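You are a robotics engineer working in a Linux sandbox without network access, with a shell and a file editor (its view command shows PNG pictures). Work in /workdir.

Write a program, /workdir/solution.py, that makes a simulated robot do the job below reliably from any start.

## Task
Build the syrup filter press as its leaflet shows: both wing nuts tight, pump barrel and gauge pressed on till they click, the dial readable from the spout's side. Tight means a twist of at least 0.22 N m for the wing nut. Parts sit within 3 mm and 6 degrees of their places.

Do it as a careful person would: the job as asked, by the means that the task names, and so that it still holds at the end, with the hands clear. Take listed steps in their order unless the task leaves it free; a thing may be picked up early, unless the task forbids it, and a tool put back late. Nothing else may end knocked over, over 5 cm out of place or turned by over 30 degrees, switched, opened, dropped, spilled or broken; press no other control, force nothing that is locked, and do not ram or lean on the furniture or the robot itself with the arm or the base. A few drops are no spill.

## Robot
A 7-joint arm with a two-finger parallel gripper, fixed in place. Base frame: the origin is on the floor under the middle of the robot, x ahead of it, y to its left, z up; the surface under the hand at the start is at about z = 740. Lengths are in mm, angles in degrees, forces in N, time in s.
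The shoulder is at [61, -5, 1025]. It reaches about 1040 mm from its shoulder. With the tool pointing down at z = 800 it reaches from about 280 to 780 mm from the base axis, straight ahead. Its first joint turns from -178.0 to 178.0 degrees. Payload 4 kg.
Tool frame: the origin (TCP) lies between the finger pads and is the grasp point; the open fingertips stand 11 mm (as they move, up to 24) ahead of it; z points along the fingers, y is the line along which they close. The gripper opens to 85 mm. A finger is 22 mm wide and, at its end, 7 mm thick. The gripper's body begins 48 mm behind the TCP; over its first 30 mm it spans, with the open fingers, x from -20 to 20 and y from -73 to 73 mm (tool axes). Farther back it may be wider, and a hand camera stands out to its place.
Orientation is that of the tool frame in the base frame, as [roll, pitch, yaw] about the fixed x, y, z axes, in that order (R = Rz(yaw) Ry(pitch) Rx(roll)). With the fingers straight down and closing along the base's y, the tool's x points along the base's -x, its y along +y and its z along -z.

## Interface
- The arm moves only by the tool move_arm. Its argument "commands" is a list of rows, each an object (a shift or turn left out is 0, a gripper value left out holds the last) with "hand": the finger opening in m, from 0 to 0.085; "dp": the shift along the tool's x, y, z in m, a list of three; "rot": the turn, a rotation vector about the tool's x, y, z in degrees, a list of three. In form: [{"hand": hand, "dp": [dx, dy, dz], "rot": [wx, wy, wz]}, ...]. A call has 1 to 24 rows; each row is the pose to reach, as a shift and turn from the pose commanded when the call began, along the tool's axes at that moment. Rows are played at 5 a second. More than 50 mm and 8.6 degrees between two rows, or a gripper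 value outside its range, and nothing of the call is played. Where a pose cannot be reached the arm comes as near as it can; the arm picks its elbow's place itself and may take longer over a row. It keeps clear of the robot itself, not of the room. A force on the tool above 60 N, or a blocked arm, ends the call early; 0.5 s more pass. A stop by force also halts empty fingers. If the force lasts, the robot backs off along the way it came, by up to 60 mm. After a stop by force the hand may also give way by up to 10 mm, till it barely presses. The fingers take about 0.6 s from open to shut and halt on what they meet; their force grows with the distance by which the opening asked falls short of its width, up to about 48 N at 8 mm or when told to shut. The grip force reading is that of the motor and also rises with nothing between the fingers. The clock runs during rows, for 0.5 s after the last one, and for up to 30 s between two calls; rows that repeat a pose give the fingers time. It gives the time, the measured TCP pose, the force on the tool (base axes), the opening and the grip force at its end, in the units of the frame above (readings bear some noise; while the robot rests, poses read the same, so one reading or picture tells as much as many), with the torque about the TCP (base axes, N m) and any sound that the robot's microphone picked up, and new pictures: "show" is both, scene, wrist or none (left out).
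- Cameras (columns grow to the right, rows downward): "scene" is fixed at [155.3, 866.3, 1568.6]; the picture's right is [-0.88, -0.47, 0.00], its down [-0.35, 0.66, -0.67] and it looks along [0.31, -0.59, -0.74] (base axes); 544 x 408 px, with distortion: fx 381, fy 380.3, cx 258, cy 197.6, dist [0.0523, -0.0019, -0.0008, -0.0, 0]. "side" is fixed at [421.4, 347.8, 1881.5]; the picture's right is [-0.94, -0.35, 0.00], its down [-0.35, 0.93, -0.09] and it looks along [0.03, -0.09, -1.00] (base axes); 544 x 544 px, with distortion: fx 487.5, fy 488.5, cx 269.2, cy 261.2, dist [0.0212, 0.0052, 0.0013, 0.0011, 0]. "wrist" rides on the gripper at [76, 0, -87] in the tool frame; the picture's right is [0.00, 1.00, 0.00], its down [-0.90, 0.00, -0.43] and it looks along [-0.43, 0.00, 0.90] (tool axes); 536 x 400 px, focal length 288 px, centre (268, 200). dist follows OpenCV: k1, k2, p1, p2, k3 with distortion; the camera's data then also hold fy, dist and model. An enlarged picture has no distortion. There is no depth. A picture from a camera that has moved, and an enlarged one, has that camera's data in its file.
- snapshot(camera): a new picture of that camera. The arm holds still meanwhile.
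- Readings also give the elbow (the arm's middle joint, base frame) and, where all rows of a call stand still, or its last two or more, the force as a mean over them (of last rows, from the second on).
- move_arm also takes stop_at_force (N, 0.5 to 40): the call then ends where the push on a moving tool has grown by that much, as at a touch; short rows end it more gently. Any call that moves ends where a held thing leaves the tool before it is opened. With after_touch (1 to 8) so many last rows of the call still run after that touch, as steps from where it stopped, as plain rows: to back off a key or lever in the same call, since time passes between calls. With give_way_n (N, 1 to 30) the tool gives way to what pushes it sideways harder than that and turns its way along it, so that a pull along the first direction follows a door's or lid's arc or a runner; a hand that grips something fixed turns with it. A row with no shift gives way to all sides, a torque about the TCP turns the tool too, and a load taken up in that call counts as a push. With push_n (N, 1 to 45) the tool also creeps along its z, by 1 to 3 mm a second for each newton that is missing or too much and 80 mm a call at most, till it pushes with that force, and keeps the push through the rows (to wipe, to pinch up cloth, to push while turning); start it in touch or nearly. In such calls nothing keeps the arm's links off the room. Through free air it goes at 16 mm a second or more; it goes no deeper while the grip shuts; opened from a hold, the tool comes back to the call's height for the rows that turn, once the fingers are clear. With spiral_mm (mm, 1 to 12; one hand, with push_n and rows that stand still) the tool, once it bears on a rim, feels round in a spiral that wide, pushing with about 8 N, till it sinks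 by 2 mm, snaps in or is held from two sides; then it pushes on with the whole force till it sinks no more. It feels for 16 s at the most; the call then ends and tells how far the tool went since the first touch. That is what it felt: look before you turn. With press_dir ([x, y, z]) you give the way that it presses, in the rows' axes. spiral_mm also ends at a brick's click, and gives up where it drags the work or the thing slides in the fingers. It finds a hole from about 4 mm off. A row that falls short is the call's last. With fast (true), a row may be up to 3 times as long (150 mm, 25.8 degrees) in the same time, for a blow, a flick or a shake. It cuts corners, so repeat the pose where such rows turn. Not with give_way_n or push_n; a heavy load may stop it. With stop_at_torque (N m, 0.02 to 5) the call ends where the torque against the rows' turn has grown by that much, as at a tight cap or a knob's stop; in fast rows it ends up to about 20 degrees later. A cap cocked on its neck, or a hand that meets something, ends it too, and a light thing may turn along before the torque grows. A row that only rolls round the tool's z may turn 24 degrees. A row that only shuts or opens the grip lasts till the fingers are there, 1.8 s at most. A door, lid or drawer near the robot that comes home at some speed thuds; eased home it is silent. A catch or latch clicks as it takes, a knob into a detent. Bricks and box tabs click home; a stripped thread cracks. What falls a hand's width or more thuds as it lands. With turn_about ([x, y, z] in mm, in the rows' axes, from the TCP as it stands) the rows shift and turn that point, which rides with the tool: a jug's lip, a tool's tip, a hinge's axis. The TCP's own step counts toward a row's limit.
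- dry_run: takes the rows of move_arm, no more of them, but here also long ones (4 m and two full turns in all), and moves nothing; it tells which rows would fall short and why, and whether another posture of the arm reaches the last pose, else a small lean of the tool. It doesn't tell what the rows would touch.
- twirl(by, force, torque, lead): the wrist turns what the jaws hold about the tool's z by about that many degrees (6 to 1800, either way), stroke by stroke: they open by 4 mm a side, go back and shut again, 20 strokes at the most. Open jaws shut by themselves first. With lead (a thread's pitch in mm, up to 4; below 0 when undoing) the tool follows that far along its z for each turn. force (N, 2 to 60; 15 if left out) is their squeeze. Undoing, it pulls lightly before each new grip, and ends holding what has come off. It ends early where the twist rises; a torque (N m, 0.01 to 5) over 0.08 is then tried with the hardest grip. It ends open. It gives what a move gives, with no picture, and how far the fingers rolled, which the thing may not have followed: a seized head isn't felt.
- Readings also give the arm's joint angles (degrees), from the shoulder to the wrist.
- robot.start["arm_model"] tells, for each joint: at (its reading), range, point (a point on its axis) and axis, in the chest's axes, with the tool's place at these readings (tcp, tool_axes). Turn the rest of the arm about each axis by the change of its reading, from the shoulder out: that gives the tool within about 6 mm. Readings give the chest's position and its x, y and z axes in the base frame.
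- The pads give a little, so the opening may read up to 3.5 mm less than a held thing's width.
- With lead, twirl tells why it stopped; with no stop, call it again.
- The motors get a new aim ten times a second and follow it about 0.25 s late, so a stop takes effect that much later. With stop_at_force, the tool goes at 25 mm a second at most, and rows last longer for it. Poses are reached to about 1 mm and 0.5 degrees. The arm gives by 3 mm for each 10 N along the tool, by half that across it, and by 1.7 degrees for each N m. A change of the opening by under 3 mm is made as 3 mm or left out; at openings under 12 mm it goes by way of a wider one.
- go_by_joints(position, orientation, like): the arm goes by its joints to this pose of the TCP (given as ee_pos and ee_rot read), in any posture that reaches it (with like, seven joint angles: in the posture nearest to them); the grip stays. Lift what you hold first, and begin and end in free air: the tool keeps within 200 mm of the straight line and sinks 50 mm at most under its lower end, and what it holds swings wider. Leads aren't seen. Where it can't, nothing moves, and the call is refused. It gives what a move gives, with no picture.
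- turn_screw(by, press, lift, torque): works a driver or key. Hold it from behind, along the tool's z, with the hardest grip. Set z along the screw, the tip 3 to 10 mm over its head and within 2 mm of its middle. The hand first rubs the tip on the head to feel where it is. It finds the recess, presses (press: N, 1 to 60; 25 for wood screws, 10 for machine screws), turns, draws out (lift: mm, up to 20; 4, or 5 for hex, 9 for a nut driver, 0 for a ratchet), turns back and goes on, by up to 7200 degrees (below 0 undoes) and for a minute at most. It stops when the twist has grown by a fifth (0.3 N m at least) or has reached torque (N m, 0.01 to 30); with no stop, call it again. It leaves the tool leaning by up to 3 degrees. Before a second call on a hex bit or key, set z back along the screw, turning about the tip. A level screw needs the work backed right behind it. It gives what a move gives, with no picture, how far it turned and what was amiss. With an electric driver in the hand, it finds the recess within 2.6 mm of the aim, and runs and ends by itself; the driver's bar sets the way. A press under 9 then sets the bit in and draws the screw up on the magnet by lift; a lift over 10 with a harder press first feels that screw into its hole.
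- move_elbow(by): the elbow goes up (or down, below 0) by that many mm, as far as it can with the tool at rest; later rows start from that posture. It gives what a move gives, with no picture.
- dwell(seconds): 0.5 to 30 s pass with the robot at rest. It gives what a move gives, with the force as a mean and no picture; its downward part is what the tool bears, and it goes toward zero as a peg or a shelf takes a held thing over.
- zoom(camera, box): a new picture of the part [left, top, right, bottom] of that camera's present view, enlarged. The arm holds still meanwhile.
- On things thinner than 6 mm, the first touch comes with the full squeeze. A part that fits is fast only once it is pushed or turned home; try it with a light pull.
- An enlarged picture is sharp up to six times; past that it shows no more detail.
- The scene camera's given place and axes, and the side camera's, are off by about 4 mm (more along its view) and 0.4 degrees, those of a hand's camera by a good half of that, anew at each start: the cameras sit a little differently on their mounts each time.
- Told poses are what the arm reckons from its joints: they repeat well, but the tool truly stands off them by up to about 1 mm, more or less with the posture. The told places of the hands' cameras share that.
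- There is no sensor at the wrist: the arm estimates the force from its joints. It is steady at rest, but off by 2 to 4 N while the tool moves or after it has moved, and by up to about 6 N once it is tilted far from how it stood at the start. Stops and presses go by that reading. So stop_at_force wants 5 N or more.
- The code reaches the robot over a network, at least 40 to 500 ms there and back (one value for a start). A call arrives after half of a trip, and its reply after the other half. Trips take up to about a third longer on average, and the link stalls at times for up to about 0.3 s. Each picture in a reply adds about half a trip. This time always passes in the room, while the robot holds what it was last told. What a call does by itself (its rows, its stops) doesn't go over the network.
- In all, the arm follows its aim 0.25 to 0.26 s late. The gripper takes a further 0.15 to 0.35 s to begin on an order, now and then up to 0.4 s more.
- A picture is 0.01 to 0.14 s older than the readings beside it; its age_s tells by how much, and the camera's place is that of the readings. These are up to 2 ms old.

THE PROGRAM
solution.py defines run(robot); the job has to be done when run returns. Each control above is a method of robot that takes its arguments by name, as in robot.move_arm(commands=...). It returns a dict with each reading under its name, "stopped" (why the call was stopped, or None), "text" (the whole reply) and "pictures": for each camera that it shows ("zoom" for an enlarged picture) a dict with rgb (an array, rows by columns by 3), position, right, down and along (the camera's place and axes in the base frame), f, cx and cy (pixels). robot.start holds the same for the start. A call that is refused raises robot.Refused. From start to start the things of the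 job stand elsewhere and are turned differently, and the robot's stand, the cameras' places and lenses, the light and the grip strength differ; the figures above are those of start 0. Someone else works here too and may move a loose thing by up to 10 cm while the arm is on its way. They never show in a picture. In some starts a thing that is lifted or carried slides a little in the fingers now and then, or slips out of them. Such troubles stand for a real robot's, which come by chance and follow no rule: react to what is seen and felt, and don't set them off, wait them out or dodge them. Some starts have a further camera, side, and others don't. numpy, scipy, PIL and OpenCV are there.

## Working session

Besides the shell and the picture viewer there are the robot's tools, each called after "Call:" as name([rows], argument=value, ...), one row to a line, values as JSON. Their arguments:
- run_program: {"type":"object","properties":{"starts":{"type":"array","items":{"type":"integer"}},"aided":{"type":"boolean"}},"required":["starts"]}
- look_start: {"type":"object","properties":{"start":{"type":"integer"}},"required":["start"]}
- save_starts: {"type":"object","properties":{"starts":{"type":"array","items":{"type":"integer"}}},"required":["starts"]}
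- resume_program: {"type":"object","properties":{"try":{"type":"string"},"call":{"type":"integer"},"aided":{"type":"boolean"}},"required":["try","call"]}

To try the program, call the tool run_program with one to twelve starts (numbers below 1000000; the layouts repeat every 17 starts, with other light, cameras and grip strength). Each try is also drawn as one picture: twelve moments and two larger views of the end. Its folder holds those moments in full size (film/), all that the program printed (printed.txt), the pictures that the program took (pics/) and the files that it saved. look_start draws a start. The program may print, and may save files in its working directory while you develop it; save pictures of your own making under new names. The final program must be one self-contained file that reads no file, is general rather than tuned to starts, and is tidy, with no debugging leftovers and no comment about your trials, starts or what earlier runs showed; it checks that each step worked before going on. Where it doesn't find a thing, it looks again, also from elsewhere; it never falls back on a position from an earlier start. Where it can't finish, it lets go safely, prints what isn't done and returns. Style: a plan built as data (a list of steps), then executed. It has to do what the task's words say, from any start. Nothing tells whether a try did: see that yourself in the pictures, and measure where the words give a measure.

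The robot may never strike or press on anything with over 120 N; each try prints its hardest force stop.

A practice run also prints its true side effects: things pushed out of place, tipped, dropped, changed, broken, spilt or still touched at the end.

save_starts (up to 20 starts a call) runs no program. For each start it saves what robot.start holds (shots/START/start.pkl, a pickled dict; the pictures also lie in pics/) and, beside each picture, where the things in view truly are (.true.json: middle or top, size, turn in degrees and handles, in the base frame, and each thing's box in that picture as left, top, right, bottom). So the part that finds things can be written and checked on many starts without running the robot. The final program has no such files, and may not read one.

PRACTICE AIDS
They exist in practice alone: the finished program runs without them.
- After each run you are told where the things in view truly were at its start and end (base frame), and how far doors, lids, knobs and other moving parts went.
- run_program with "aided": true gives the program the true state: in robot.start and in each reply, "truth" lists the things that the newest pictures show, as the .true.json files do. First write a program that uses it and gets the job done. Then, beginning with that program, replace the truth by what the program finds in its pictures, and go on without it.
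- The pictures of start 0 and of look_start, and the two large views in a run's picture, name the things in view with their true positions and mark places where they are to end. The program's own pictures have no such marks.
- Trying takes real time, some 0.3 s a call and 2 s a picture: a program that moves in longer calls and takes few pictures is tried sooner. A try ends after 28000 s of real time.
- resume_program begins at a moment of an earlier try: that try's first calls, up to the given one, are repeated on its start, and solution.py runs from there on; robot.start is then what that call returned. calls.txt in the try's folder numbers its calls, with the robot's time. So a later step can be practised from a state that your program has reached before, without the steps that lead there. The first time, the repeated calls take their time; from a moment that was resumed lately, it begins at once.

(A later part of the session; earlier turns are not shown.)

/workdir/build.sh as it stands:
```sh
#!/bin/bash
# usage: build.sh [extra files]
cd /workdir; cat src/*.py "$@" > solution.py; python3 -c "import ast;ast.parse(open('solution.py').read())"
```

Call:
run_program(starts=[1000,1014,1062,1028,1047,1052,1060,1046,1024,1041,99])

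```text
start 1000: the program ran to its end; ended at 2870 s after 1402 calls; force stops 0; side effects: none; picture: runs/034_start1000/film.png
truly, at the start (base frame, mm): filter press stand middle [510.0, 178.0, 809.0], turned 79.0 degrees; filter pad middle [478.0, 597.0, 760.0], turned 0.0 degrees; open frame middle [478.0, 27.0, 764.0], turned 0.0 degrees; filter pad middle [478.0, 509.0, 760.0], turned 0.0 degrees; waffle plate middle [479.0, -180.0, 764.0], turned -178.0 degrees; filter pad middle [478.0, 421.0, 760.0], turned 0.0 degrees; open frame middle [608.0, -245.0, 761.0], turned 93.0 degrees; filter pad middle [478.0, 333.0, 760.0], turned 0.0 degrees; head plate middle [478.0, -61.0, 771.0], turned 0.0 degrees; pump plunger middle [688.0, -60.0, 792.0], turned -41.0 degrees; wing nut middle [619.0, 489.0, 755.0], turned 139.0 degrees; wing nut middle [608.0, 355.0, 757.0], turned -90.0 degrees; pump barrel middle [618.0, -113.0, 762.0], turned -1.0 degrees; pressure gauge middle [594.0, -15.0, 760.0], turned 36.0 degrees; filter pad tray middle [520.0, 465.0, 749.0], turned -90.0 degrees
truly, at the end (base frame, mm): filter press stand middle [510.0, 178.0, 809.0], turned 79.0 degrees; filter pad middle [511.0, 179.0, 809.0], turned -101.0 degrees; open frame middle [511.0, 178.0, 835.0], turned 79.0 degrees; filter pad middle [511.0, 178.0, 792.0], turned -100.0 degrees; waffle plate middle [511.0, 178.0, 818.0], turned -101.0 degrees; filter pad middle [509.0, 178.0, 843.0], turned -101.0 degrees; open frame middle [511.0, 179.0, 801.0], turned 79.0 degrees; filter pad middle [511.0, 178.0, 826.0], turned -101.0 degrees; head plate middle [510.0, 179.0, 859.0], turned 79.0 degrees; pump plunger middle [507.0, 158.0, 931.0], turned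 -43.0 degrees; wing nut middle [498.0, 113.0, 873.0], turned 97.0 degrees; wing nut middle [523.0, 243.0, 873.0], turned -120.0 degrees; pump barrel middle [506.0, 158.0, 902.0], turned 139.0 degrees; pressure gauge middle [515.0, 201.0, 876.0], turned 80.0 degrees; filter press leaflet middle [788.0, 214.0, 873.0], turned -89.0 degrees; press plate tray middle [520.0, -105.0, 750.0], turned -90.0 degrees
The filter press is built.

start 1014: the program ran to its end; ended at 1922 s after 823 calls; force stops 0; side effects: none; picture: runs/034_start1014/film.png
truly, at the start (base frame, mm): filter press stand middle [406.0, 236.0, 809.0], turned -90.0 degrees; filter pad middle [378.0, 647.0, 760.0], turned 0.0 degrees; open frame middle [322.0, 50.0, 764.0], turned 10.0 degrees; filter pad middle [378.0, 559.0, 760.0], turned 0.0 degrees; waffle plate middle [337.0, -156.0, 764.0], turned 142.0 degrees; filter pad middle [378.0, 471.0, 760.0], turned 0.0 degrees; open frame middle [529.0, -219.0, 756.0], turned -74.0 degrees; filter pad middle [378.0, 383.0, 760.0], turned 0.0 degrees; head plate middle [337.0, -36.0, 771.0], turned 10.0 degrees; pump plunger middle [596.0, -40.0, 792.0], turned 20.0 degrees; wing nut middle [523.0, 514.0, 755.0], turned 104.0 degrees; wing nut middle [503.0, 438.0, 755.0], turned -86.0 degrees; pump barrel middle [456.0, 4.0, 762.0], turned 54.0 degrees; pressure gauge middle [462.0, 70.0, 760.0], turned 35.0 degrees; press plate tray middle [386.0, -73.0, 750.0], turned -80.0 degrees; filter press leaflet middle [679.0, 263.0, 873.0], turned -87.0 degrees
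truly, at the end (base frame, mm): filter press stand middle [406.0, 236.0, 809.0], turned -90.0 degrees; filter pad middle [407.0, 236.0, 826.0], turned -90.0 degrees; open frame middle [407.0, 237.0, 835.0], turned 90.0 degrees; filter pad middle [407.0, 236.0, 843.0], turned -90.0 degrees; waffle plate middle [407.0, 237.0, 818.0], turned -90.0 degrees; filter pad middle [407.0, 235.0, 809.0], turned -90.0 degrees; open frame middle [407.0, 235.0, 801.0], turned -90.0 degrees; filter pad middle [407.0, 235.0, 792.0], turned -90.0 degrees; head plate middle [407.0, 236.0, 859.0], turned -90.0 degrees; pump plunger middle [407.0, 256.0, 931.0], turned 68.0 degrees; wing nut middle [406.0, 170.0, 873.0], turned 129.0 degrees; wing nut middle [406.0, 302.0, 873.0], turned 54.0 degrees; pump barrel middle [407.0, 256.0, 902.0], turned 34.0 degrees; pressure gauge middle [407.0, 213.0, 876.0], turned -89.0 degrees; filter press leaflet middle [679.0, 263.0, 873.0], turned -87.0 degrees; filter pad tray middle [420.0, 515.0, 749.0], turned -90.0 degrees
The filter press is built.

start 1062: the program ran to its end; ended at 1802 s after 811 calls; force stops 0; side effects: none; picture: runs/034_start1062/film.png
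truly, at the start (base frame, mm): filter press stand middle [261.0, 471.0, 809.0], turned -130.0 degrees; filter pad middle [-49.0, 725.0, 760.0], turned 45.0 degrees; open frame middle [346.0, 315.0, 764.0], turned 45.0 degrees; filter pad middle [13.0, 663.0, 760.0], turned 45.0 degrees; waffle plate middle [470.0, 191.0, 764.0], turned 45.0 degrees; filter pad middle [76.0, 600.0, 760.0], turned 45.0 degrees; open frame middle [572.0, 154.0, 764.0], turned -132.0 degrees; filter pad middle [138.0, 538.0, 760.0], turned 45.0 degrees; head plate middle [373.0, 208.0, 771.0], turned -127.0 degrees; pump plunger middle [461.0, 301.0, 798.0], turned -64.0 degrees; wing nut middle [161.0, 733.0, 755.0], turned 29.0 degrees; wing nut middle [214.0, 646.0, 757.0], turned -45.0 degrees; pump barrel middle [610.0, 363.0, 756.0], turned 38.0 degrees; pressure gauge middle [450.0, 395.0, 760.0], turned -45.0 degrees; press plate tray middle [469.0, 252.0, 750.0], turned -45.0 degrees
truly, at the end (base frame, mm): filter press stand middle [261.0, 471.0, 809.0], turned -130.0 degrees; filter pad middle [262.0, 469.0, 843.0], turned 50.0 degrees; open frame middle [261.0, 470.0, 835.0], turned 51.0 degrees; filter pad middle [262.0, 472.0, 792.0], turned 50.0 degrees; waffle plate middle [261.0, 471.0, 818.0], turned 51.0 degrees; filter pad middle [262.0, 472.0, 826.0], turned 50.0 degrees; open frame middle [263.0, 471.0, 801.0], turned -130.0 degrees; filter pad middle [262.0, 470.0, 809.0], turned 50.0 degrees; head plate middle [262.0, 469.0, 859.0], turned -130.0 degrees; pump plunger middle [276.0, 486.0, 931.0], turned -57.0 degrees; wing nut middle [304.0, 521.0, 873.0], turned 54.0 degrees; wing nut middle [219.0, 420.0, 873.0], turned -49.0 degrees; pump barrel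 middle [276.0, 486.0, 902.0], turned 79.0 degrees; pressure gauge middle [247.0, 452.0, 876.0], turned -130.0 degrees; filter press leaflet middle [487.0, 640.0, 873.0], turned -52.0 degrees; press plate tray middle [469.0, 252.0, 750.0], turned -45.0 degrees
The filter press is built.

start 1028: the program ran to its end; ended at 1601 s after 787 calls; force stops 0; side effects: none; picture: runs/034_start1028/film.png
truly, at the start (base frame, mm): filter press stand middle [261.0, 471.0, 809.0], turned -130.0 degrees; filter pad middle [-49.0, 725.0, 760.0], turned 45.0 degrees; open frame middle [346.0, 315.0, 764.0], turned 45.0 degrees; filter pad middle [13.0, 663.0, 760.0], turned 45.0 degrees; waffle plate middle [470.0, 191.0, 764.0], turned 45.0 degrees; filter pad middle [76.0, 600.0, 760.0], turned 45.0 degrees; open frame middle [572.0, 154.0, 764.0], turned -132.0 degrees; filter pad middle [138.0, 538.0, 760.0], turned 45.0 degrees; head plate middle [373.0, 208.0, 771.0], turned -127.0 degrees; pump plunger middle [461.0, 301.0, 798.0], turned -64.0 degrees; wing nut middle [161.0, 733.0, 755.0], turned 29.0 degrees; wing nut middle [214.0, 646.0, 757.0], turned -45.0 degrees; pump barrel middle [610.0, 363.0, 756.0], turned 38.0 degrees; pressure gauge middle [450.0, 395.0, 760.0], turned -45.0 degrees; filter pad tray middle [74.0, 661.0, 749.0], turned -45.0 degrees
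truly, at the end (base frame, mm): filter press stand middle [261.0, 471.0, 809.0], turned -130.0 degrees; filter pad middle [262.0, 471.0, 792.0], turned -129.0 degrees; open frame middle [261.0, 471.0, 835.0], turned 50.0 degrees; filter pad middle [261.0, 471.0, 826.0], turned 50.0 degrees; waffle plate middle [262.0, 471.0, 818.0], turned 50.0 degrees; filter pad middle [261.0, 471.0, 843.0], turned 50.0 degrees; open frame middle [262.0, 472.0, 801.0], turned -129.0 degrees; filter pad middle [262.0, 471.0, 809.0], turned 50.0 degrees; head plate middle [261.0, 471.0, 859.0], turned -130.0 degrees; pump plunger middle [274.0, 488.0, 931.0], turned -51.0 degrees; wing nut middle [304.0, 521.0, 873.0], turned 99.0 degrees; wing nut middle [220.0, 420.0, 873.0], turned -134.0 degrees; pump barrel middle [275.0, 487.0, 902.0], turned 168.0 degrees; pressure gauge middle [247.0, 454.0, 876.0], turned -131.0 degrees; filter press leaflet middle [487.0, 640.0, 873.0], turned -52.0 degrees; press plate tray middle [469.0, 252.0, 750.0], turned -45.0 degrees
The filter press is built.

start 1047: the program ran to its end; ended at 1918 s after 809 calls; force stops 0; side effects: none; picture: runs/034_start1047/film.png
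truly, at the start (base frame, mm): filter press stand middle [508.0, 187.0, 809.0], turned -89.0 degrees; filter pad middle [428.0, 597.0, 760.0], turned 0.0 degrees; open frame middle [424.0, 26.0, 764.0], turned 0.0 degrees; filter pad middle [428.0, 509.0, 760.0], turned 0.0 degrees; waffle plate middle [423.0, -150.0, 764.0], turned 0.0 degrees; filter pad middle [428.0, 421.0, 760.0], turned 0.0 degrees; open frame middle [350.0, -250.0, 761.0], turned 155.0 degrees; filter pad middle [428.0, 333.0, 760.0], turned 0.0 degrees; head plate middle [424.0, -62.0, 771.0], turned 0.0 degrees; pump plunger middle [575.0, -144.0, 798.0], turned 13.0 degrees; wing nut middle [645.0, 466.0, 749.0], turned 142.0 degrees; wing nut middle [558.0, 355.0, 757.0], turned -90.0 degrees; pump barrel middle [644.0, -121.0, 756.0], turned -143.0 degrees; pressure gauge middle [554.0, 8.0, 760.0], turned -90.0 degrees; press plate tray middle [465.0, -107.0, 750.0], turned -90.0 degrees
truly, at the end (base frame, mm): filter press stand middle [508.0, 187.0, 809.0], turned -89.0 degrees; filter pad middle [509.0, 187.0, 843.0], turned -89.0 degrees; open frame middle [509.0, 187.0, 835.0], turned 91.0 degrees; filter pad middle [510.0, 187.0, 809.0], turned -89.0 degrees; waffle plate middle [510.0, 187.0, 818.0], turned 91.0 degrees; filter pad middle [509.0, 187.0, 826.0], turned -89.0 degrees; open frame middle [509.0, 188.0, 801.0], turned -89.0 degrees; filter pad middle [509.0, 187.0, 792.0], turned -89.0 degrees; head plate middle [509.0, 186.0, 859.0], turned -89.0 degrees; pump plunger middle [508.0, 207.0, 931.0], turned 56.0 degrees; wing nut middle [507.0, 253.0, 873.0], turned -10.0 degrees; wing nut middle [510.0, 121.0, 873.0], turned -115.0 degrees; pump barrel middle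 [508.0, 207.0, 902.0], turned 4.0 degrees; pressure gauge middle [509.0, 163.0, 876.0], turned -89.0 degrees; filter press leaflet middle [720.0, 203.0, 873.0], turned -90.0 degrees; filter pad tray middle [470.0, 465.0, 749.0], turned -90.0 degrees
The filter press is built.

start 1052: the program ran to its end; ended at 1692 s after 810 calls; force stops 0; side effects: none; picture: runs/034_start1052/film.png
truly, at the start (base frame, mm): filter press stand middle [384.0, 422.0, 809.0], turned -40.0 degrees; filter pad middle [22.0, 654.0, 760.0], turned 45.0 degrees; open frame middle [425.0, 251.0, 764.0], turned 45.0 degrees; filter pad middle [84.0, 592.0, 760.0], turned 45.0 degrees; waffle plate middle [549.0, 127.0, 764.0], turned 45.0 degrees; filter pad middle [146.0, 530.0, 760.0], turned 45.0 degrees; open frame middle [586.0, 0.0, 760.0], turned -157.0 degrees; filter pad middle [209.0, 467.0, 760.0], turned 45.0 degrees; head plate middle [487.0, 189.0, 771.0], turned 45.0 degrees; pump plunger middle [635.0, 258.0, 798.0], turned -34.0 degrees; wing nut middle [266.0, 719.0, 749.0], turned 145.0 degrees; wing nut middle [285.0, 575.0, 757.0], turned -45.0 degrees; pump barrel middle [561.0, 278.0, 762.0], turned 4.0 degrees; pressure gauge middle [514.0, 359.0, 760.0], turned 131.0 degrees; filter pad tray middle [145.0, 590.0, 749.0], turned -45.0 degrees; filter press leaflet middle [568.0, 577.0, 873.0], turned -49.0 degrees
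truly, at the end (base frame, mm): filter press stand middle [384.0, 422.0, 809.0], turned -40.0 degrees; filter pad middle [385.0, 422.0, 826.0], turned -40.0 degrees; open frame middle [385.0, 422.0, 835.0], turned 140.0 degrees; filter pad middle [385.0, 422.0, 843.0], turned -40.0 degrees; waffle plate middle [384.0, 422.0, 818.0], turned 140.0 degrees; filter pad middle [384.0, 421.0, 809.0], turned -40.0 degrees; open frame middle [384.0, 422.0, 801.0], turned -40.0 degrees; filter pad middle [384.0, 422.0, 792.0], turned -40.0 degrees; head plate middle [385.0, 421.0, 859.0], turned -40.0 degrees; pump plunger middle [369.0, 435.0, 931.0], turned 20.0 degrees; wing nut middle [334.0, 464.0, 873.0], turned 178.0 degrees; wing nut middle [435.0, 379.0, 873.0], turned -79.0 degrees; pump barrel middle [369.0, 435.0, 902.0], turned -127.0 degrees; pressure gauge middle [403.0, 407.0, 876.0], turned -40.0 degrees; filter press leaflet middle [568.0, 577.0, 873.0], turned -49.0 degrees; filter pad tray middle [145.0, 590.0, 749.0], turned -45.0 degrees
The filter press is built.

start 1060: the program ran to its end; ended at 1653 s after 852 calls; force stops 1, the hardest at 60 N; side effects: none; picture: runs/034_start1060/film.png
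truly, at the start (base frame, mm): filter press stand middle [481.0, 81.0, 809.0], turned -83.0 degrees; filter pad middle [428.0, 497.0, 760.0], turned 0.0 degrees; open frame middle [430.0, -85.0, 764.0], turned 0.0 degrees; filter pad middle [428.0, 409.0, 760.0], turned 0.0 degrees; waffle plate middle [430.0, -261.0, 764.0], turned 0.0 degrees; filter pad middle [428.0, 321.0, 760.0], turned 0.0 degrees; open frame middle [528.0, -378.0, 760.0], turned -1.0 degrees; filter pad middle [428.0, 233.0, 760.0], turned 0.0 degrees; head plate middle [430.0, -173.0, 771.0], turned 0.0 degrees; pump plunger middle [647.0, -142.0, 792.0], turned -167.0 degrees; wing nut middle [565.0, 399.0, 755.0], turned 106.0 degrees; wing nut middle [558.0, 231.0, 755.0], turned 32.0 degrees; pump barrel middle [580.0, -262.0, 786.0], turned 163.0 degrees; pressure gauge middle [560.0, -77.0, 760.0], turned -142.0 degrees; filter pad tray middle [470.0, 365.0, 749.0], turned -90.0 degrees
truly, at the end (base frame, mm): filter press stand middle [481.0, 81.0, 809.0], turned -83.0 degrees; filter pad middle [480.0, 81.0, 792.0], turned -83.0 degrees; open frame middle [482.0, 82.0, 835.0], turned 97.0 degrees; filter pad middle [482.0, 81.0, 843.0], turned -83.0 degrees; waffle plate middle [482.0, 81.0, 818.0], turned 97.0 degrees; filter pad middle [481.0, 81.0, 826.0], turned -84.0 degrees; open frame middle [482.0, 82.0, 801.0], turned 97.0 degrees; filter pad middle [480.0, 82.0, 809.0], turned -83.0 degrees; head plate middle [482.0, 81.0, 859.0], turned -83.0 degrees; pump plunger middle [480.0, 102.0, 931.0], turned -168.0 degrees; wing nut middle [489.0, 16.0, 873.0], turned -30.0 degrees; wing nut middle [474.0, 147.0, 873.0], turned -46.0 degrees; pump barrel middle [480.0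, 101.0, 902.0], turned -8.0 degrees; pressure gauge middle [485.0, 58.0, 876.0], turned -84.0 degrees; filter press leaflet middle [755.0, 116.0, 873.0], turned -83.0 degrees; filter pad tray middle [470.0, 366.0, 749.0], turned -90.0 degrees
The filter press is built.

start 1046: the program ran to its end; ended at 1574 s after 820 calls; force stops 0; side effects: none; picture: runs/034_start1046/film.png
truly, at the start (base frame, mm): filter press stand middle [395.0, 430.0, 809.0], turned 18.0 degrees; filter pad middle [22.0, 654.0, 760.0], turned 45.0 degrees; open frame middle [419.0, 240.0, 764.0], turned 47.0 degrees; filter pad middle [84.0, 592.0, 760.0], turned 45.0 degrees; waffle plate middle [547.0, 119.0, 764.0], turned 47.0 degrees; filter pad middle [146.0, 530.0, 760.0], turned 45.0 degrees; open frame middle [589.0, -16.0, 758.0], turned 63.0 degrees; filter pad middle [209.0, 467.0, 760.0], turned 45.0 degrees; head plate middle [483.0, 180.0, 771.0], turned 47.0 degrees; pump plunger middle [619.0, 219.0, 798.0], turned -162.0 degrees; wing nut middle [161.0, 694.0, 755.0], turned 160.0 degrees; wing nut middle [312.0, 553.0, 755.0], turned 16.0 degrees; pump barrel middle [655.0, 340.0, 756.0], turned 89.0 degrees; pressure gauge middle [697.0, 155.0, 760.0], turned 175.0 degrees; filter pad tray middle [145.0, 590.0, 749.0], turned -45.0 degrees
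truly, at the end (base frame, mm): filter press stand middle [395.0, 430.0, 809.0], turned 18.0 degrees; filter pad middle [395.0, 431.0, 843.0], turned 19.0 degrees; open frame middle [395.0, 430.0, 835.0], turned 18.0 degrees; filter pad middle [394.0, 431.0, 826.0], turned 18.0 degrees; waffle plate middle [395.0, 430.0, 818.0], turned 18.0 degrees; filter pad middle [395.0, 431.0, 792.0], turned 18.0 degrees; open frame middle [395.0, 431.0, 801.0], turned -162.0 degrees; filter pad middle [395.0, 430.0, 809.0], turned 19.0 degrees; head plate middle [396.0, 430.0, 859.0], turned 18.0 degrees; pump plunger middle [375.0, 424.0, 931.0], turned -112.0 degrees; wing nut middle [457.0, 451.0, 873.0], turned 103.0 degrees; wing nut middle [332.0, 409.0, 873.0], turned 122.0 degrees; pump barrel middle [375.0, 424.0, 902.0], turned 106.0 degrees; pressure gauge middle [417.0, 438.0, 876.0], turned 18.0 degrees; filter press leaflet middle [546.0, 599.0, 873.0], turned -47.0 degrees; filter pad tray middle [145.0, 590.0, 749.0], turned -45.0 degrees
The filter press is built.

start 1024: the program ran to its end; ended at 1886 s after 813 calls; force stops 1, the hardest at 60 N; side effects: none; picture: runs/034_start1024/film.png
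truly, at the start (base frame, mm): filter press stand middle [383.0, 489.0, 809.0], turned -113.0 degrees; filter pad middle [22.0, 725.0, 760.0], turned 45.0 degrees; open frame middle [415.0, 312.0, 764.0], turned 47.0 degrees; filter pad middle [84.0, 663.0, 760.0], turned 45.0 degrees; waffle plate middle [545.0, 193.0, 764.0], turned 47.0 degrees; filter pad middle [146.0, 600.0, 760.0], turned 45.0 degrees; open frame middle [660.0, 191.0, 762.0], turned -136.0 degrees; filter pad middle [208.0, 538.0, 760.0], turned 45.0 degrees; head plate middle [480.0, 253.0, 771.0], turned 47.0 degrees; pump plunger middle [641.0, 408.0, 792.0], turned -105.0 degrees; wing nut middle [234.0, 808.0, 749.0], turned 57.0 degrees; wing nut middle [285.0, 646.0, 757.0], turned -45.0 degrees; pump barrel middle [710.0, 343.0, 756.0], turned -157.0 degrees; pressure gauge middle [516.0, 397.0, 760.0], turned -43.0 degrees
truly, at the end (base frame, mm): filter press stand middle [383.0, 489.0, 809.0], turned -113.0 degrees; filter pad middle [383.0, 489.0, 843.0], turned 67.0 degrees; open frame middle [383.0, 489.0, 835.0], turned 67.0 degrees; filter pad middle [383.0, 489.0, 826.0], turned 68.0 degrees; waffle plate middle [383.0, 490.0, 818.0], turned 67.0 degrees; filter pad middle [384.0, 489.0, 809.0], turned 67.0 degrees; open frame middle [384.0, 489.0, 801.0], turned -113.0 degrees; filter pad middle [384.0, 489.0, 792.0], turned 67.0 degrees; head plate middle [383.0, 489.0, 859.0], turned -113.0 degrees; pump plunger middle [391.0, 509.0, 931.0], turned -73.0 degrees; wing nut middle [408.0, 550.0, 873.0], turned 86.0 degrees; wing nut middle [358.0, 428.0, 873.0], turned -134.0 degrees; pump barrel middle [391.0, 508.0, 902.0], turned -139.0 degrees; pressure gauge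 middle [374.0, 468.0, 876.0], turned -111.0 degrees; filter press leaflet middle [521.0, 690.0, 873.0], turned -46.0 degrees; press plate tray middle [541.0, 254.0, 750.0], turned -42.0 degrees
The filter press is built.

start 1041: the program ran to its end; ended at 1631 s after 789 calls; force stops 0; side effects: none; picture: runs/034_start1041/film.png
truly, at the start (base frame, mm): filter press stand middle [383.0, 489.0, 809.0], turned -113.0 degrees; filter pad middle [22.0, 725.0, 760.0], turned 45.0 degrees; open frame middle [415.0, 312.0, 764.0], turned 47.0 degrees; filter pad middle [84.0, 663.0, 760.0], turned 45.0 degrees; waffle plate middle [545.0, 193.0, 764.0], turned 47.0 degrees; filter pad middle [146.0, 600.0, 760.0], turned 45.0 degrees; open frame middle [660.0, 191.0, 762.0], turned -136.0 degrees; filter pad middle [208.0, 538.0, 760.0], turned 45.0 degrees; head plate middle [480.0, 253.0, 771.0], turned 47.0 degrees; pump plunger middle [641.0, 408.0, 792.0], turned -105.0 degrees; wing nut middle [234.0, 808.0, 749.0], turned 57.0 degrees; wing nut middle [285.0, 646.0, 757.0], turned -45.0 degrees; pump barrel middle [710.0, 343.0, 756.0], turned -157.0 degrees; pressure gauge middle [516.0, 397.0, 760.0], turned -43.0 degrees; filter pad tray middle [145.0, 661.0, 749.0], turned -45.0 degrees
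truly, at the end (base frame, mm): filter press stand middle [383.0, 489.0, 809.0], turned -113.0 degrees; filter pad middle [384.0, 490.0, 809.0], turned 67.0 degrees; open frame middle [383.0, 489.0, 835.0], turned 67.0 degrees; filter pad middle [382.0, 489.0, 843.0], turned 67.0 degrees; waffle plate middle [383.0, 489.0, 818.0], turned 67.0 degrees; filter pad middle [384.0, 489.0, 826.0], turned 68.0 degrees; open frame middle [383.0, 490.0, 801.0], turned -113.0 degrees; filter pad middle [382.0, 491.0, 792.0], turned 67.0 degrees; head plate middle [382.0, 488.0, 859.0], turned -113.0 degrees; pump plunger middle [391.0, 508.0, 931.0], turned -75.0 degrees; wing nut middle [357.0, 428.0, 873.0], turned -171.0 degrees; wing nut middle [408.0, 550.0, 873.0], turned -88.0 degrees; pump barrel middle [390.0, 508.0, 902.0], turned -126.0 degrees; pressure gauge middle [373.0, 467.0, 876.0], turned -113.0 degrees; filter press leaflet middle [521.0, 690.0, 873.0], turned -46.0 degrees; filter pad tray middle [145.0, 661.0, 749.0], turned -45.0 degrees
The filter press is built.

start 99: the program ran to its end; ended at 1770 s after 831 calls; force stops 0; side effects: none; picture: runs/034_start99/film.png
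truly, at the start (base frame, mm): filter press stand middle [510.0, 178.0, 809.0], turned 79.0 degrees; filter pad middle [478.0, 597.0, 760.0], turned 0.0 degrees; open frame middle [478.0, 27.0, 764.0], turned 0.0 degrees; filter pad middle [478.0, 509.0, 760.0], turned 0.0 degrees; waffle plate middle [479.0, -180.0, 764.0], turned -178.0 degrees; filter pad middle [478.0, 421.0, 760.0], turned 0.0 degrees; open frame middle [608.0, -245.0, 761.0], turned 93.0 degrees; filter pad middle [478.0, 333.0, 760.0], turned 0.0 degrees; head plate middle [478.0, -61.0, 771.0], turned 0.0 degrees; pump plunger middle [688.0, -60.0, 792.0], turned -41.0 degrees; wing nut middle [619.0, 489.0, 755.0], turned 139.0 degrees; wing nut middle [608.0, 355.0, 757.0], turned -90.0 degrees; pump barrel middle [618.0, -113.0, 762.0], turned -1.0 degrees; pressure gauge middle [594.0, -15.0, 760.0], turned 36.0 degrees; press plate tray middle [520.0, -105.0, 750.0], turned -90.0 degrees
truly, at the end (base frame, mm): filter press stand middle [510.0, 178.0, 809.0], turned 79.0 degrees; filter pad middle [511.0, 178.0, 843.0], turned -101.0 degrees; open frame middle [510.0, 178.0, 835.0], turned 79.0 degrees; filter pad middle [511.0, 178.0, 792.0], turned -101.0 degrees; waffle plate middle [511.0, 178.0, 818.0], turned -102.0 degrees; filter pad middle [511.0, 179.0, 826.0], turned -101.0 degrees; open frame middle [510.0, 177.0, 801.0], turned 79.0 degrees; filter pad middle [511.0, 179.0, 809.0], turned -101.0 degrees; head plate middle [510.0, 179.0, 859.0], turned 79.0 degrees; pump plunger middle [506.0, 159.0, 931.0], turned -39.0 degrees; wing nut middle [497.0, 113.0, 873.0], turned 141.0 degrees; wing nut middle [523.0, 243.0, 873.0], turned -162.0 degrees; pump barrel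 middle [506.0, 158.0, 902.0], turned -175.0 degrees; pressure gauge middle [515.0, 201.0, 876.0], turned 79.0 degrees; filter press leaflet middle [788.0, 214.0, 873.0], turned -89.0 degrees; press plate tray middle [520.0, -105.0, 750.0], turned -90.0 degrees
The filter press is built.
```

```bash
cd /workdir && cat lg.sh dg.sh && for d in runs/034_start*; do echo "== $d"; grep -E "TROUBLE|STOP|HEARD" $d/log.txt | cut -c1-170; done
```

```text
#!/bin/bash
# lg.sh RUN : short digest of each start's log
for d in runs/$1_*; do echo "## $d $(tail -1 $d/log.txt | cut -c1-6)s $(head -c 150 $d/printed.txt | tr '\n' ' ')"; awk '/=====/{s=$3" "$4} /TROUBLE|spiral|DROP|push [a-z]+ .*from|stock/{if($0!~/test drop/) print substr($0,1,110) " @" s}' $d/log.txt | head -${2:-12}; done
#!/bin/bash
# dg.sh RUN_startK from to [n]: condensed log
awk -v a=$2 -v b=$3 '$1>=a && $1<=b' runs/$1/log.txt | grep -v "  tray\|push down\|CHECKPOINT\|measure\|test drop\| over \|HEARD thud" | awk '!/search/ || /k[0-9]+$/' | sed 's/ True slant/ T/;s/ False slant/ F/;s/first wing nut/nut/;s/second wing nut/nut/' | awk '/ grip /&&!/at grip/{g=$0;next} {if(g)print g; g=""; print}' | awk '!/ sits /' | cut -c1-105 | head -${4:-60}
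== runs/034_start1000
  751 TROUBLE the fingers met something on their way to the nut
 1446 TROUBLE the fingers met something on their way to the nut
 1513 TROUBLE the fingers missed the nut
 1784 TROUBLE the fingers met something on their way to the nut
 2162 TROUBLE the nut is not where it was
 2557    STOP move_arm stopped in row 2: the held thing left the tool; the commanded pose is now the measured one
 2561    STOP move_arm stopped in row 3: the held thing left the tool; the commanded pose is now the measured one
 2564    STOP move_arm stopped in row 3: the held thing left the tool; the commanded pose is now the measured one
 2644    HEARD snap
 2804    HEARD snap
== runs/034_start1014
  331    STOP move_arm stopped in row 5: the held thing left the tool; the commanded pose is now the measured one
  331 TROUBLE the arm was stopped: stopped in row 5: the held thing left the tool; the commanded pose is now the measured one
 1548    STOP move_arm stopped in row 3: the held thing left the tool; the commanded pose is now the measured one
 1686    HEARD snap
 1688    STOP move_arm stopped in row 4: the held thing left the tool; the commanded pose is now the measured one
 1840    HEARD snap
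== runs/034_start1024
  169    STOP move_arm stopped in row 3: the held thing left the tool; the commanded pose is now the measured one
  169 TROUBLE the arm was stopped: stopped in row 3: the held thing left the tool; the commanded pose is now the measured one
 1368    STOP move_arm stopped in row 3: the held thing left the tool; the commanded pose is now the measured one
 1412    STOP move_arm stopped in row 2: the held thing left the tool; the commanded pose is now the measured one
 1526    HEARD snap
 1697    STOP move_arm stopped in row 5: the held thing left the tool; the commanded pose is now the measured one
 1697 TROUBLE the arm was stopped: stopped in row 5: the held thing left the tool; the commanded pose is now the measured one
 1809    HEARD snap
 1809    STOP move_arm stopped in row 3: the force on the tool passed its limit at 60 N (the readings are from after the stop); the commanded pose is now the measured one
== runs/034_start1028
 1169    STOP move_arm stopped in row 3: the held thing left the tool; the commanded pose is now the measured one
 1175    STOP move_arm stopped in row 2: the held thing left the tool; the commanded pose is now the measured one
 1293    HEARD snap
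 1336    HEARD thud
 1336    STOP move_arm stopped in row 5: the held thing left the tool; the commanded pose is now the measured one
 1336 TROUBLE the arm was stopped: stopped in row 5: the held thing left the tool; the commanded pose is now the measured one
 1378    STOP move_arm stopped in row 5: the held thing left the tool; the commanded pose is now the measured one
 1378 TROUBLE the arm was stopped: stopped in row 5: the held thing left the tool; the commanded pose is now the measured one
 1539    HEARD snap
== runs/034_start1041
  632 TROUBLE the nut is not where it was
 1283    STOP move_arm stopped in row 3: the held thing left the tool; the commanded pose is now the measured one
 1372    HEARD snap
 1568    HEARD snap
== runs/034_start1046
 1192    STOP move_arm stopped in row 2: the held thing left the tool; the commanded pose is now the measured one
 1196    STOP move_arm stopped in row 2: the held thing left the tool; the commanded pose is now the measured one
 1302    HEARD snap
 1513    HEARD snap
== runs/034_start1047
  560    HEARD thud
  560    STOP go_by_joints the held thing left the tool; the commanded pose is now the measured one
  560 TROUBLE the arm was stopped on its way: the held thing left the tool; the commanded pose is now the measured one
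 1606    HEARD snap
 1833    HEARD snap
== runs/034_start1052
 1473    HEARD snap
 1474    STOP move_arm stopped in row 4: the held thing left the tool; the commanded pose is now the measured one
 1622    HEARD snap
== runs/034_start1060
  897    HEARD thud
  897    STOP go_by_joints the held thing left the tool; the commanded pose is now the measured one
  897 TROUBLE the arm was stopped on its way: the held thing left the tool; the commanded pose is now the measured one
  929    HEARD thud
  929    STOP go_by_joints the held thing left the tool; the commanded pose is now the measured one
  929 TROUBLE the arm was stopped on its way: the held thing left the tool; the commanded pose is now the measured one
 1392    HEARD snap
 1431    HEARD thud
 1431    STOP go_by_joints the held thing left the tool; the commanded pose is now the measured one
 1431 TROUBLE the arm was stopped on its way: the held thing left the tool; the commanded pose is now the measured one
 1592    HEARD snap
 1592    STOP move_arm stopped in row 4: the force on the tool passed its limit at 60 N (the readings are from after the stop); the commanded pose is now the measured one
== runs/034_start1062
 1041    STOP move_arm stopped in row 1: the held thing left the tool; the commanded pose is now the measured one
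 1042 TROUBLE the fingers missed the nut
 1476    STOP move_arm stopped in row 3: the held thing left the tool; the commanded pose is now the measured one
 1577    HEARD snap
 1733    HEARD snap
== runs/034_start99
  230    STOP go_by_joints the held thing left the tool; the commanded pose is now the measured one
  230 TROUBLE the arm was stopped on its way: the held thing left the tool; the commanded pose is now the measured one
 1410    STOP move_arm stopped in row 2: the held thing left the tool; the commanded pose is now the measured one
 1414    STOP move_arm stopped in row 2: the held thing left the tool; the commanded pose is now the measured one
 1421    STOP move_arm stopped in row 3: the held thing left the tool; the commanded pose is now the measured one
 1549    HEARD snap
 1702    HEARD snap
```

```bash
cd /workdir && for s in 1060 1024 1000 1047; do echo "== $s"; awk '/===== pump barrel/{f=1} /===== plunger/{f=0} f' runs/034_start$s/log.txt | grep -E "touch|push |up |STOP|HEARD|sits" | tail -16 | cut -c1-150; done; for d in runs/034_start*; do grep " key " $d/log.txt | awk -v d=$d '{print d, $3, $(NF-2), $(NF-1), $NF}'; done
```

```text
== 1060
 1407 sits pump barrel [100.4 -363.6 -115.4] 0.14 0.14
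 1431    HEARD thud
 1431    STOP go_by_joints the held thing left the tool; the commanded pose is now the measured one
 1450 sits pump barrel [102.3 -233.1 -99.0] 88.93 88.93
 1505 sits pump barrel [65.6 -266.3 -114.8] 0.11 0.11
 1568 sits pump barrel [-0.0 0.2 5.2] 0.93 0.93
 1584 touch TOUCH [0.4 -0.1 3.6] [1.3 0.2 1.0]
 1585 push 10 [0.3 -0.2 0.0] [0.3 -1.2 10.2] 85.00
 1587 push 15 [0.7 -0.4 0.0] [-1.0 -1.8 15.8] 85.00
 1589 push 20 [0.7 -0.5 -0.6] [-1.0 -2.0 19.0] 85.00
 1590 push 25 [1.4 -0.5 -1.0] [-1.9 -2.3 24.6] 85.00
 1592    HEARD snap
 1592    STOP move_arm stopped in row 4: the force on the tool passed its limit at 60 N (the readings are from after the stop); the commanded pose is 
 1592 push 30 [1.1 -0.5 -5.4] [0.7 -1.9 1.1] 85.00
 1594 up [0.2 -0.4 5.0] [-1.7 -2.2 -1.2] 85.00
 1598 sits pump barrel [0.2 0.1 0.8] 0.15 0.15
== 1024
 1547 sits pump barrel [333.9 -201.3 -106.8] 87.71 87.71
 1607 sits pump barrel [231.9 -234.8 -100.6] 89.29 89.29
 1669 sits pump barrel [165.8 -179.3 -116.7] 0.06 0.06
 1697    STOP move_arm stopped in row 5: the held thing left the tool; the commanded pose is now the measured one
 1722 sits pump barrel [105.8 -136.2 -116.2] 0.10 0.10
 1788 sits pump barrel [-0.1 -0.3 4.5] 1.00 1.00
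 1802 touch TOUCH [-0.3 0.5 3.5] [1.5 -0.9 2.1]
 1804 push 10 [1.0 0.7 -0.1] [-0.3 -0.6 10.7] 85.00
 1806 push 15 [0.9 1.2 -0.5] [0.0 -0.1 14.2] 85.00
 1808 push 20 [1.3 2.1 -1.2] [-1.9 0.3 19.6] 85.00
 1809    HEARD snap
 1809    STOP move_arm stopped in row 3: the force on the tool passed its limit at 60 N (the readings are from after the stop); the commanded pose is 
 1809 push 25 [1.4 1.6 -5.1] [0.4 -0.3 0.7] 85.00
 1813 up [-0.4 0.4 5.0] [0.3 1.3 -0.9] 85.00
 1818 sits pump barrel [0.2 0.5 -0.0] 0.19 0.19
== 1000
 2659 sits pump barrel [113.4 -231.0 -99.5] 89.08 89.08
 2719 sits pump barrel [89.4 -269.8 -115.8] 0.10 0.10
 2781 sits pump barrel [-0.3 0.3 4.8] 0.99 0.99
 2794 touch TOUCH [0.6 0.3 3.5] [0.0 0.0 0.6]
 2796 push 10 [0.0 -0.1 0.0] [-1.7 -0.3 10.1] 85.00
 2797 push 15 [0.6 0.2 -0.1] [-2.7 0.0 15.0] 85.00
 2799 push 20 [0.9 0.5 -0.4] [-2.9 -0.8 20.0] 85.00
 2801 push 25 [1.5 0.5 -0.9] [-3.6 -0.9 25.4] 85.00
 2802 push 30 [1.8 1.0 -1.4] [-4.3 -1.7 30.4] 85.00
 2804    HEARD snap
 2804 push 35 [-0.2 -0.1 -5.3] [-9.1 -2.7 35.0] 85.00
 2807 up [-0.1 -0.2 -5.4] [0.4 -0.1 -0.3] 85.00
 2811 sits pump barrel [0.7 1.2 0.5] 0.83 0.83
== 1047
 1623 sits pump barrel [159.8 -359.2 -107.7] 87.76 87.76
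 1681 sits pump barrel [62.3 -308.5 -100.4] 87.97 87.97
 1748 sits pump barrel [27.2 -293.2 -115.3] 0.11 0.11
 1811 sits pump barrel [-0.2 -0.0 4.4] 1.37 1.37
 1827 touch TOUCH [-0.1 -0.0 3.1] [0.0 -0.2 -1.7]
 1829 push 10 [1.1 1.3 -0.8] [-1.3 -1.9 9.8] 85.00
 1831 push 15 [1.4 1.1 -1.3] [-3.4 -1.5 14.3] 85.00
 1833    HEARD snap
 1833 push 20 [-0.3 0.8 -5.0] [-7.2 -2.5 20.0] 85.00
 1836 up [0.3 0.3 -1.9] [1.1 0.3 -3.6] 85.00
 1841 sits pump barrel [-0.5 -0.9 -0.8] 0.68 0.68
runs/034_start1000 43 2.1 5.4 4.5]
runs/034_start1000 76 3.1 7.0 8.7]
runs/034_start1014 70 2.2 6.0 8.7]
runs/034_start1014 58 0.8 5.4 8.3]
runs/034_start1024 64 0.7 5.0 5.3]
runs/034_start1024 76 2.5 5.7 7.4]
runs/034_start1028 67 1.4 6.3 8.0]
runs/034_start1028 52 3.8 5.2 6.1]
runs/034_start1041 58 0.3 4.9 6.0]
runs/034_start1041 55 0.9 6.0 5.2]
runs/034_start1046 73 0.5 6.4 9.9]
runs/034_start1046 46 4.2 4.7 7.0]
runs/034_start1047 58 -0.4 5.3 6.4]
runs/034_start1047 55 4.1 5.9 5.9]
runs/034_start1052 55 3.0 4.6 5.3]
runs/034_start1052 52 0.1 4.6 5.7]
runs/034_start1060 55 3.7 5.4 6.0]
runs/034_start1060 55 0.9 4.4 5.5]
runs/034_start1062 73 4.0 4.4 5.7]
runs/034_start1062 76 3.2 5.3 5.3]
runs/034_start99 82 -0.2 4.9 9.5]
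runs/034_start99 52 -0.9 4.6 4.5]
```

```bash
cd /workdir && cat res.sh; grep -h "passed its limit" runs/*/log.txt | sed 's/.*limit at/at/' | cut -c1-10 | sort | uniq -c; ./dg.sh 034_start1000 700 2350 120
```

```text
#!/bin/bash
# res.sh RUN_startK cpname first last : builds a solution that goes on from that checkpoint
cd /workdir; python3 - <<PY
import zlib,base64
b=base64.b64encode(zlib.compress(open('runs/$1/cp_$2.pkl','rb').read())).decode()
open('/tmp/x_res.py','w').write('BLOB=%r\ndef run(robot):\n    b=restore(robot,BLOB); go_on(b,$3,$4)\n'%b)
PY
./build.sh x_dev.py /tmp/x_res.py; grep "CHECKPOINT $2 " runs/$1/log.txt
      7 at 60 N (t
  723 search nut 0.30 [609.4 482.2 753.6] 88.24 k76 k77
  742 grip nut 38 T 10.00 [-5.4 14.0 11.9]
  751 at grip None [0.3 0.1 -3.3] [-1.1 -0.2 1.8] room 5.56
  751 TROUBLE the fingers met something on their way to the nut
  766 search nut 0.22 [609.2 482.3 755.7] 91.36 k80 k81
  786 search nut 0.18 [609.8 482.8 754.4] 89.63 k82 k83
  811 search nut 0.21 [609.5 482.2 754.1] 91.09 k84 k85
  855 stock s86 ['nut', 'nut', 'pad tray']
  894 search nut 0.18 [608.2 355.2 747.2] 1.69 k87 k88
  912 search nut 0.23 [608.6 355.6 746.3] 0.64 k89 k90
  948 search nut 0.23 [607.7 354.9 745.0] 0.59 k91 k92
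  992 stock s93 ['nut', 'pad tray']
 1013 search nut 0.18 [607.8 355.1 746.0] 1.28 k94 k95
 1033 search nut 0.30 [608.9 355.3 746.7] 1.63 k96 k97
 1044 grip nut 38 T 0.20 [0.0 -0.3 28.8]
 1051 at grip None [0.0 -0.1 0.5] [1.0 -0.1 -1.1] room 11.04
 1053 gripped 37.60 62.00 [1.8 -0.2 -0.3]
 1055 held nut 0.72 [0.4 0.3 -1.9] [-0.1 -2.0 -0.0] k100
 1062 held nut 0.73 [-1.2 0.0 3.0] [-0.1 2.7 -0.1] k102
 1068 slide TOUCH [1.1 0.0 6.0] [0.5 -0.2 -1.1]
 1076 search nut 0.27 [523.4 243.1 868.8] 1.65 k103 k104
 1086 straddle None [0.1 0.2 0.0] 140.90
 1155 twirl None 1030.00 -145.20 55.40
 1176 straddle None [0.2 0.1 0.1] 11.70
 1242 twirl None 930.00 -173.40 55.10
 1261 straddle None [0.2 0.0 -0.8] -18.60
 1289 twirl the twist at the wrist rose to the torque asked for 193.00 -39.40 55.10
 1293 ===== nut
 1299 search nut 0.20 [679.4 346.6 757.3] 53.53 k111 k112
 1317 search nut 0.06 [683.0 302.3 745.7] 2.15 k113 k114
 1338 search nut 0.04 [728.1 556.4 761.8] 121.41 k115 k116
 1370 stock s117 ['nut', 'pad tray']
 1390 search nut 0.18 [609.2 481.9 752.9] 90.23 k118 k119
 1405 search nut 0.19 [609.6 482.6 754.6] 89.11 k120 k121
 1420 search nut 0.31 [609.0 482.1 752.5] 91.09 k122 k123
 1437 grip nut 38 T 10.00 [-5.4 13.8 11.8]
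 1446 at grip None [0.7 0.9 -4.5] [-2.1 -2.9 5.3] room 4.14
 1446 TROUBLE the fingers met something on their way to the nut
 1461 search nut 0.35 [609.3 482.1 755.9] 91.33 k126 k127
 1466 grip nut 11 F 10.00 [-20.1 17.5 20.2]
 1474 at grip None [0.8 0.3 0.0] [0.4 -1.0 -0.9] room 13.70
 1475 gripped 11.90 45.20 [0.4 -1.1 -0.8]
 1477 held nut 0.44 [-0.4 -0.4 -3.8] [-0.0 -12.1 0.3] k130
 1484 held nut 0.49 [0.7 0.5 -0.9] [0.4 -2.7 -0.7] k131
 1488 down TOUCH [0.7 0.7 6.6] [2.5 0.1 -0.2] slant 12.80
 1496 search nut 0.34 [626.0 287.5 761.8] 92.60 k132 k133
 1502 grip nut 38 T 20.00 [2.8 8.7 24.2]
 1510 at grip None [-1.1 0.7 -2.7] [-0.5 -2.2 4.0] room 5.37
 1512 gripped 29.70 1.10 [4.0 -1.0 3.4]
 1513 TROUBLE the fingers missed the nut
 1529   gone nut 0.23 [626.3 297.2 760.0]
 1532 search nut 0.09 [625.7 271.3 763.8] 176.92 k136 k137
 1556 search nut 0.12 [681.3 318.8 761.7] 115.66 k138 k139
 1580 search nut 0.54 [616.8 250.4 753.6] 121.12 k140 k141
 1611 stock s142 ['pad tray']
 1621 search nut 0.54 [616.5 250.7 753.9] 121.37 k143 k144
 1627 grip nut 38 T 10.00 [0.1 16.6 -1.5]
 1635 at grip None [0.3 0.8 -0.9] [2.2 1.1 0.8] room 5.16
 1636 gripped 38.00 62.30 [0.0 -0.3 0.0]
 1638 held nut 0.49 [0.2 -0.5 -0.1] [-0.1 -1.4 0.1] k147
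 1646 held nut 0.48 [-2.7 0.1 3.8] [-0.5 20.7 0.5] k148
 1648 down TOUCH [0.8 -0.7 13.3] [-3.0 -2.4 -2.4] slant 58.02
 1662 search nut 0.53 [627.5 135.2 754.3] 120.25 k149 k150
 1674 grip nut 38 T 10.00 [-0.1 18.0 9.4]
 1682 at grip None [-0.1 0.4 0.4] [0.8 -0.8 0.5] room 0.69
 1684 gripped 38.00 62.00 [-0.7 -0.2 3.1]
 1685 held nut 0.67 [-0.4 0.5 1.7] [-0.4 -0.8 0.4] k153
 1694 held nut 0.71 [0.0 -0.0 -0.0] [-0.3 0.3 -0.1] k154
 1699 down TOUCH [0.8 0.1 8.7] [-2.9 -2.7 -1.2] slant 19.70
 1709 search nut 0.50 [620.3 313.7 754.5] 88.87 k155 k156
 1724 grip nut 38 T 20.00 [-0.3 14.4 21.7]
 1731 at grip None [-0.3 -0.7 -0.9] [1.4 0.5 1.4] room 6.27
 1733 gripped 38.00 61.90 [2.9 -1.2 3.9]
 1735 held nut 0.43 [-2.3 -1.3 2.0] [0.4 -2.0 -0.9] k159
 1744 held nut 0.80 [1.6 -0.0 -1.4] [-0.3 1.4 0.2] k160
 1748 down TOUCH [0.3 0.0 10.8] [-1.1 -3.1 -2.3] slant 47.64
 1758   gone nut 0.05 [626.2 302.0 764.8]
 1763 search nut 0.32 [616.9 321.6 759.1] 120.57 k161 k162
 1776 grip nut 38 T 10.00 [-0.1 16.6 9.7]
 1784 at grip None [1.6 -3.8 -6.2] [1.4 -1.2 8.2] room 4.40
 1784 TROUBLE the fingers met something on their way to the nut
 1799 search nut 0.37 [616.9 321.5 759.2] 120.69 k165 k166
 1812 grip nut 23 F 0.00 [0.2 15.8 2.8]
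 1820 at grip None [-0.3 0.1 0.2] [0.4 -0.2 -0.6] room 6.97
 1821 gripped 18.80 31.20 [-0.1 0.2 0.0]
 1823 held nut 0.18 [-1.0 -0.0 0.2] [0.3 21.8 -0.6] k169
 1827 held nut 0.14 [-1.6 0.9 0.6] [0.8 21.2 0.4] k170
 1832 down TOUCH [0.5 0.5 -0.6] [0.4 -0.3 0.4] slant 0.50
 1840 search nut 0.25 [642.4 197.2 754.2] 120.88 k171 k172
 1855 search nut 0.52 [642.3 196.1 752.7] 116.36 k173 k174
 1864 grip nut 38 T 10.00 [-0.5 17.8 9.9]
 1872 at grip None [0.1 0.6 0.9] [-0.9 -2.1 0.6] room 1.19
 1873 gripped 38.00 62.30 [1.0 -1.4 0.8]
 1875 held nut 0.78 [-1.4 0.9 1.7] [0.4 -0.9 0.2] k177
 1883 held nut 0.74 [-0.4 -0.2 0.5] [0.3 0.6 0.0] k178
 1887 down TOUCH [-0.4 0.4 10.0] [1.1 0.0 0.9] slant 19.61
 1892   gone nut 0.14 [625.6 302.4 759.0]
 1898 search nut 0.00 [582.4 277.8 762.9] 110.63 k179 k180
 1913 search nut 0.00 [580.8 278.0 765.2] 110.24 k181 k182
 1933 search nut 0.00 [609.0 297.3 756.2] 89.95 k183 k184
 1972 stock s185 ['pad tray']
 1991 search nut 0.23 [622.2 311.5 756.1] 91.67 k186 k187
 2010 search nut 0.53 [621.3 311.6 755.7] 85.96 k188 k189
 2026 grip nut 23 F 0.00 [-6.2 16.9 11.8]
 2040 at grip None [0.4 -0.5 -2.6] [-1.6 -0.8 3.4] room 9.27
 2042 gripped 22.80 61.40 [-0.3 -1.1 4.0]
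 2044 held nut 0.51 [-2.5 -1.9 2.0] [-1.5 -1.7 0.9] k192
 2049 held nut 0.81 [-0.5 -0.1 1.0] [-0.1 -0.4 0.2] k193
 2054 down None [0.2 -0.5 -2.8] [-1.3 -0.5 2.1] slant 0.92
 2062 search nut 0.65 [618.1 124.4 749.4] 90.01 k194 k195
 2069 grip nut 23 F 0.00 [-6.3 16.9 11.7]
 2076 at grip None [0.1 0.3 0.6] [0.6 -0.4 -0.1] room 3.22
 2078 gripped 22.80 51.10 [0.8 0.8 -0.2]
 2080 held nut 0.78 [-1.9 -0.1 2.0] [-0.7 -1.8 -0.2] k198
 2084 held nut 0.34 [-0.7 -0.0 1.2] [0.5 -0.8 -0.5] k199
 2089 down TOUCH [0.1 -0.2 -3.2] [0.3 -0.2 0.7] slant 0.78
 2097 search nut 0.31 [629.4 191.6 748.8] 90.08 k200 k201
 2109 grip nut 38 T 10.00 [-5.3 14.3 19.8]
 2117 at grip None [0.6 -0.4 0.1] [-0.3 0.2 1.5] room 0.52
 2119 gripped 37.30 61.30 [-0.9 -0.6 3.3]
```

```bash
cd /workdir && cat kv.py | head -40; export OMP_NUM_THREADS=1; python3 kv.py 034_start1000 77 81 88 133 150 156 162 180
```

```text
from dev import *
load('a_base','b_shapes','c_kin','d_pic','e_find','g_plan')
# kv.py run n n n ... [p] [cN] [sN] ; a survey: kv.py run S12
a=sys.argv[1:]; run=sorted(glob.glob('runs/*'+a[0]))[-1]
cols=[int(x[1:]) for x in a if x[0]=='c' and x[1:].isdigit()]; s=[int(x[1:]) for x in a[1:] if x[0]=='s' and x[1:].isdigit()]
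if a[1][0]=='S':
    d=pickle.load(open('%s/s%03d.pkl'%(run,int(a[1][1:])),'rb')); pics=[unpack(p) for p in d['pics']]
    draw_all(pics[0::2]+pics[1::2],[Thing(*t) for t in d['things'] if t[2] in('loose','built')])
else: show(['%s/k%03d.pkl'%(run,int(x)) for x in a[1:] if x.isdigit()],cols=cols[0] if cols else 3,size=(s[0],s[0]*400//536) if s else None,pads='p' in a,raw='r' in a)
```

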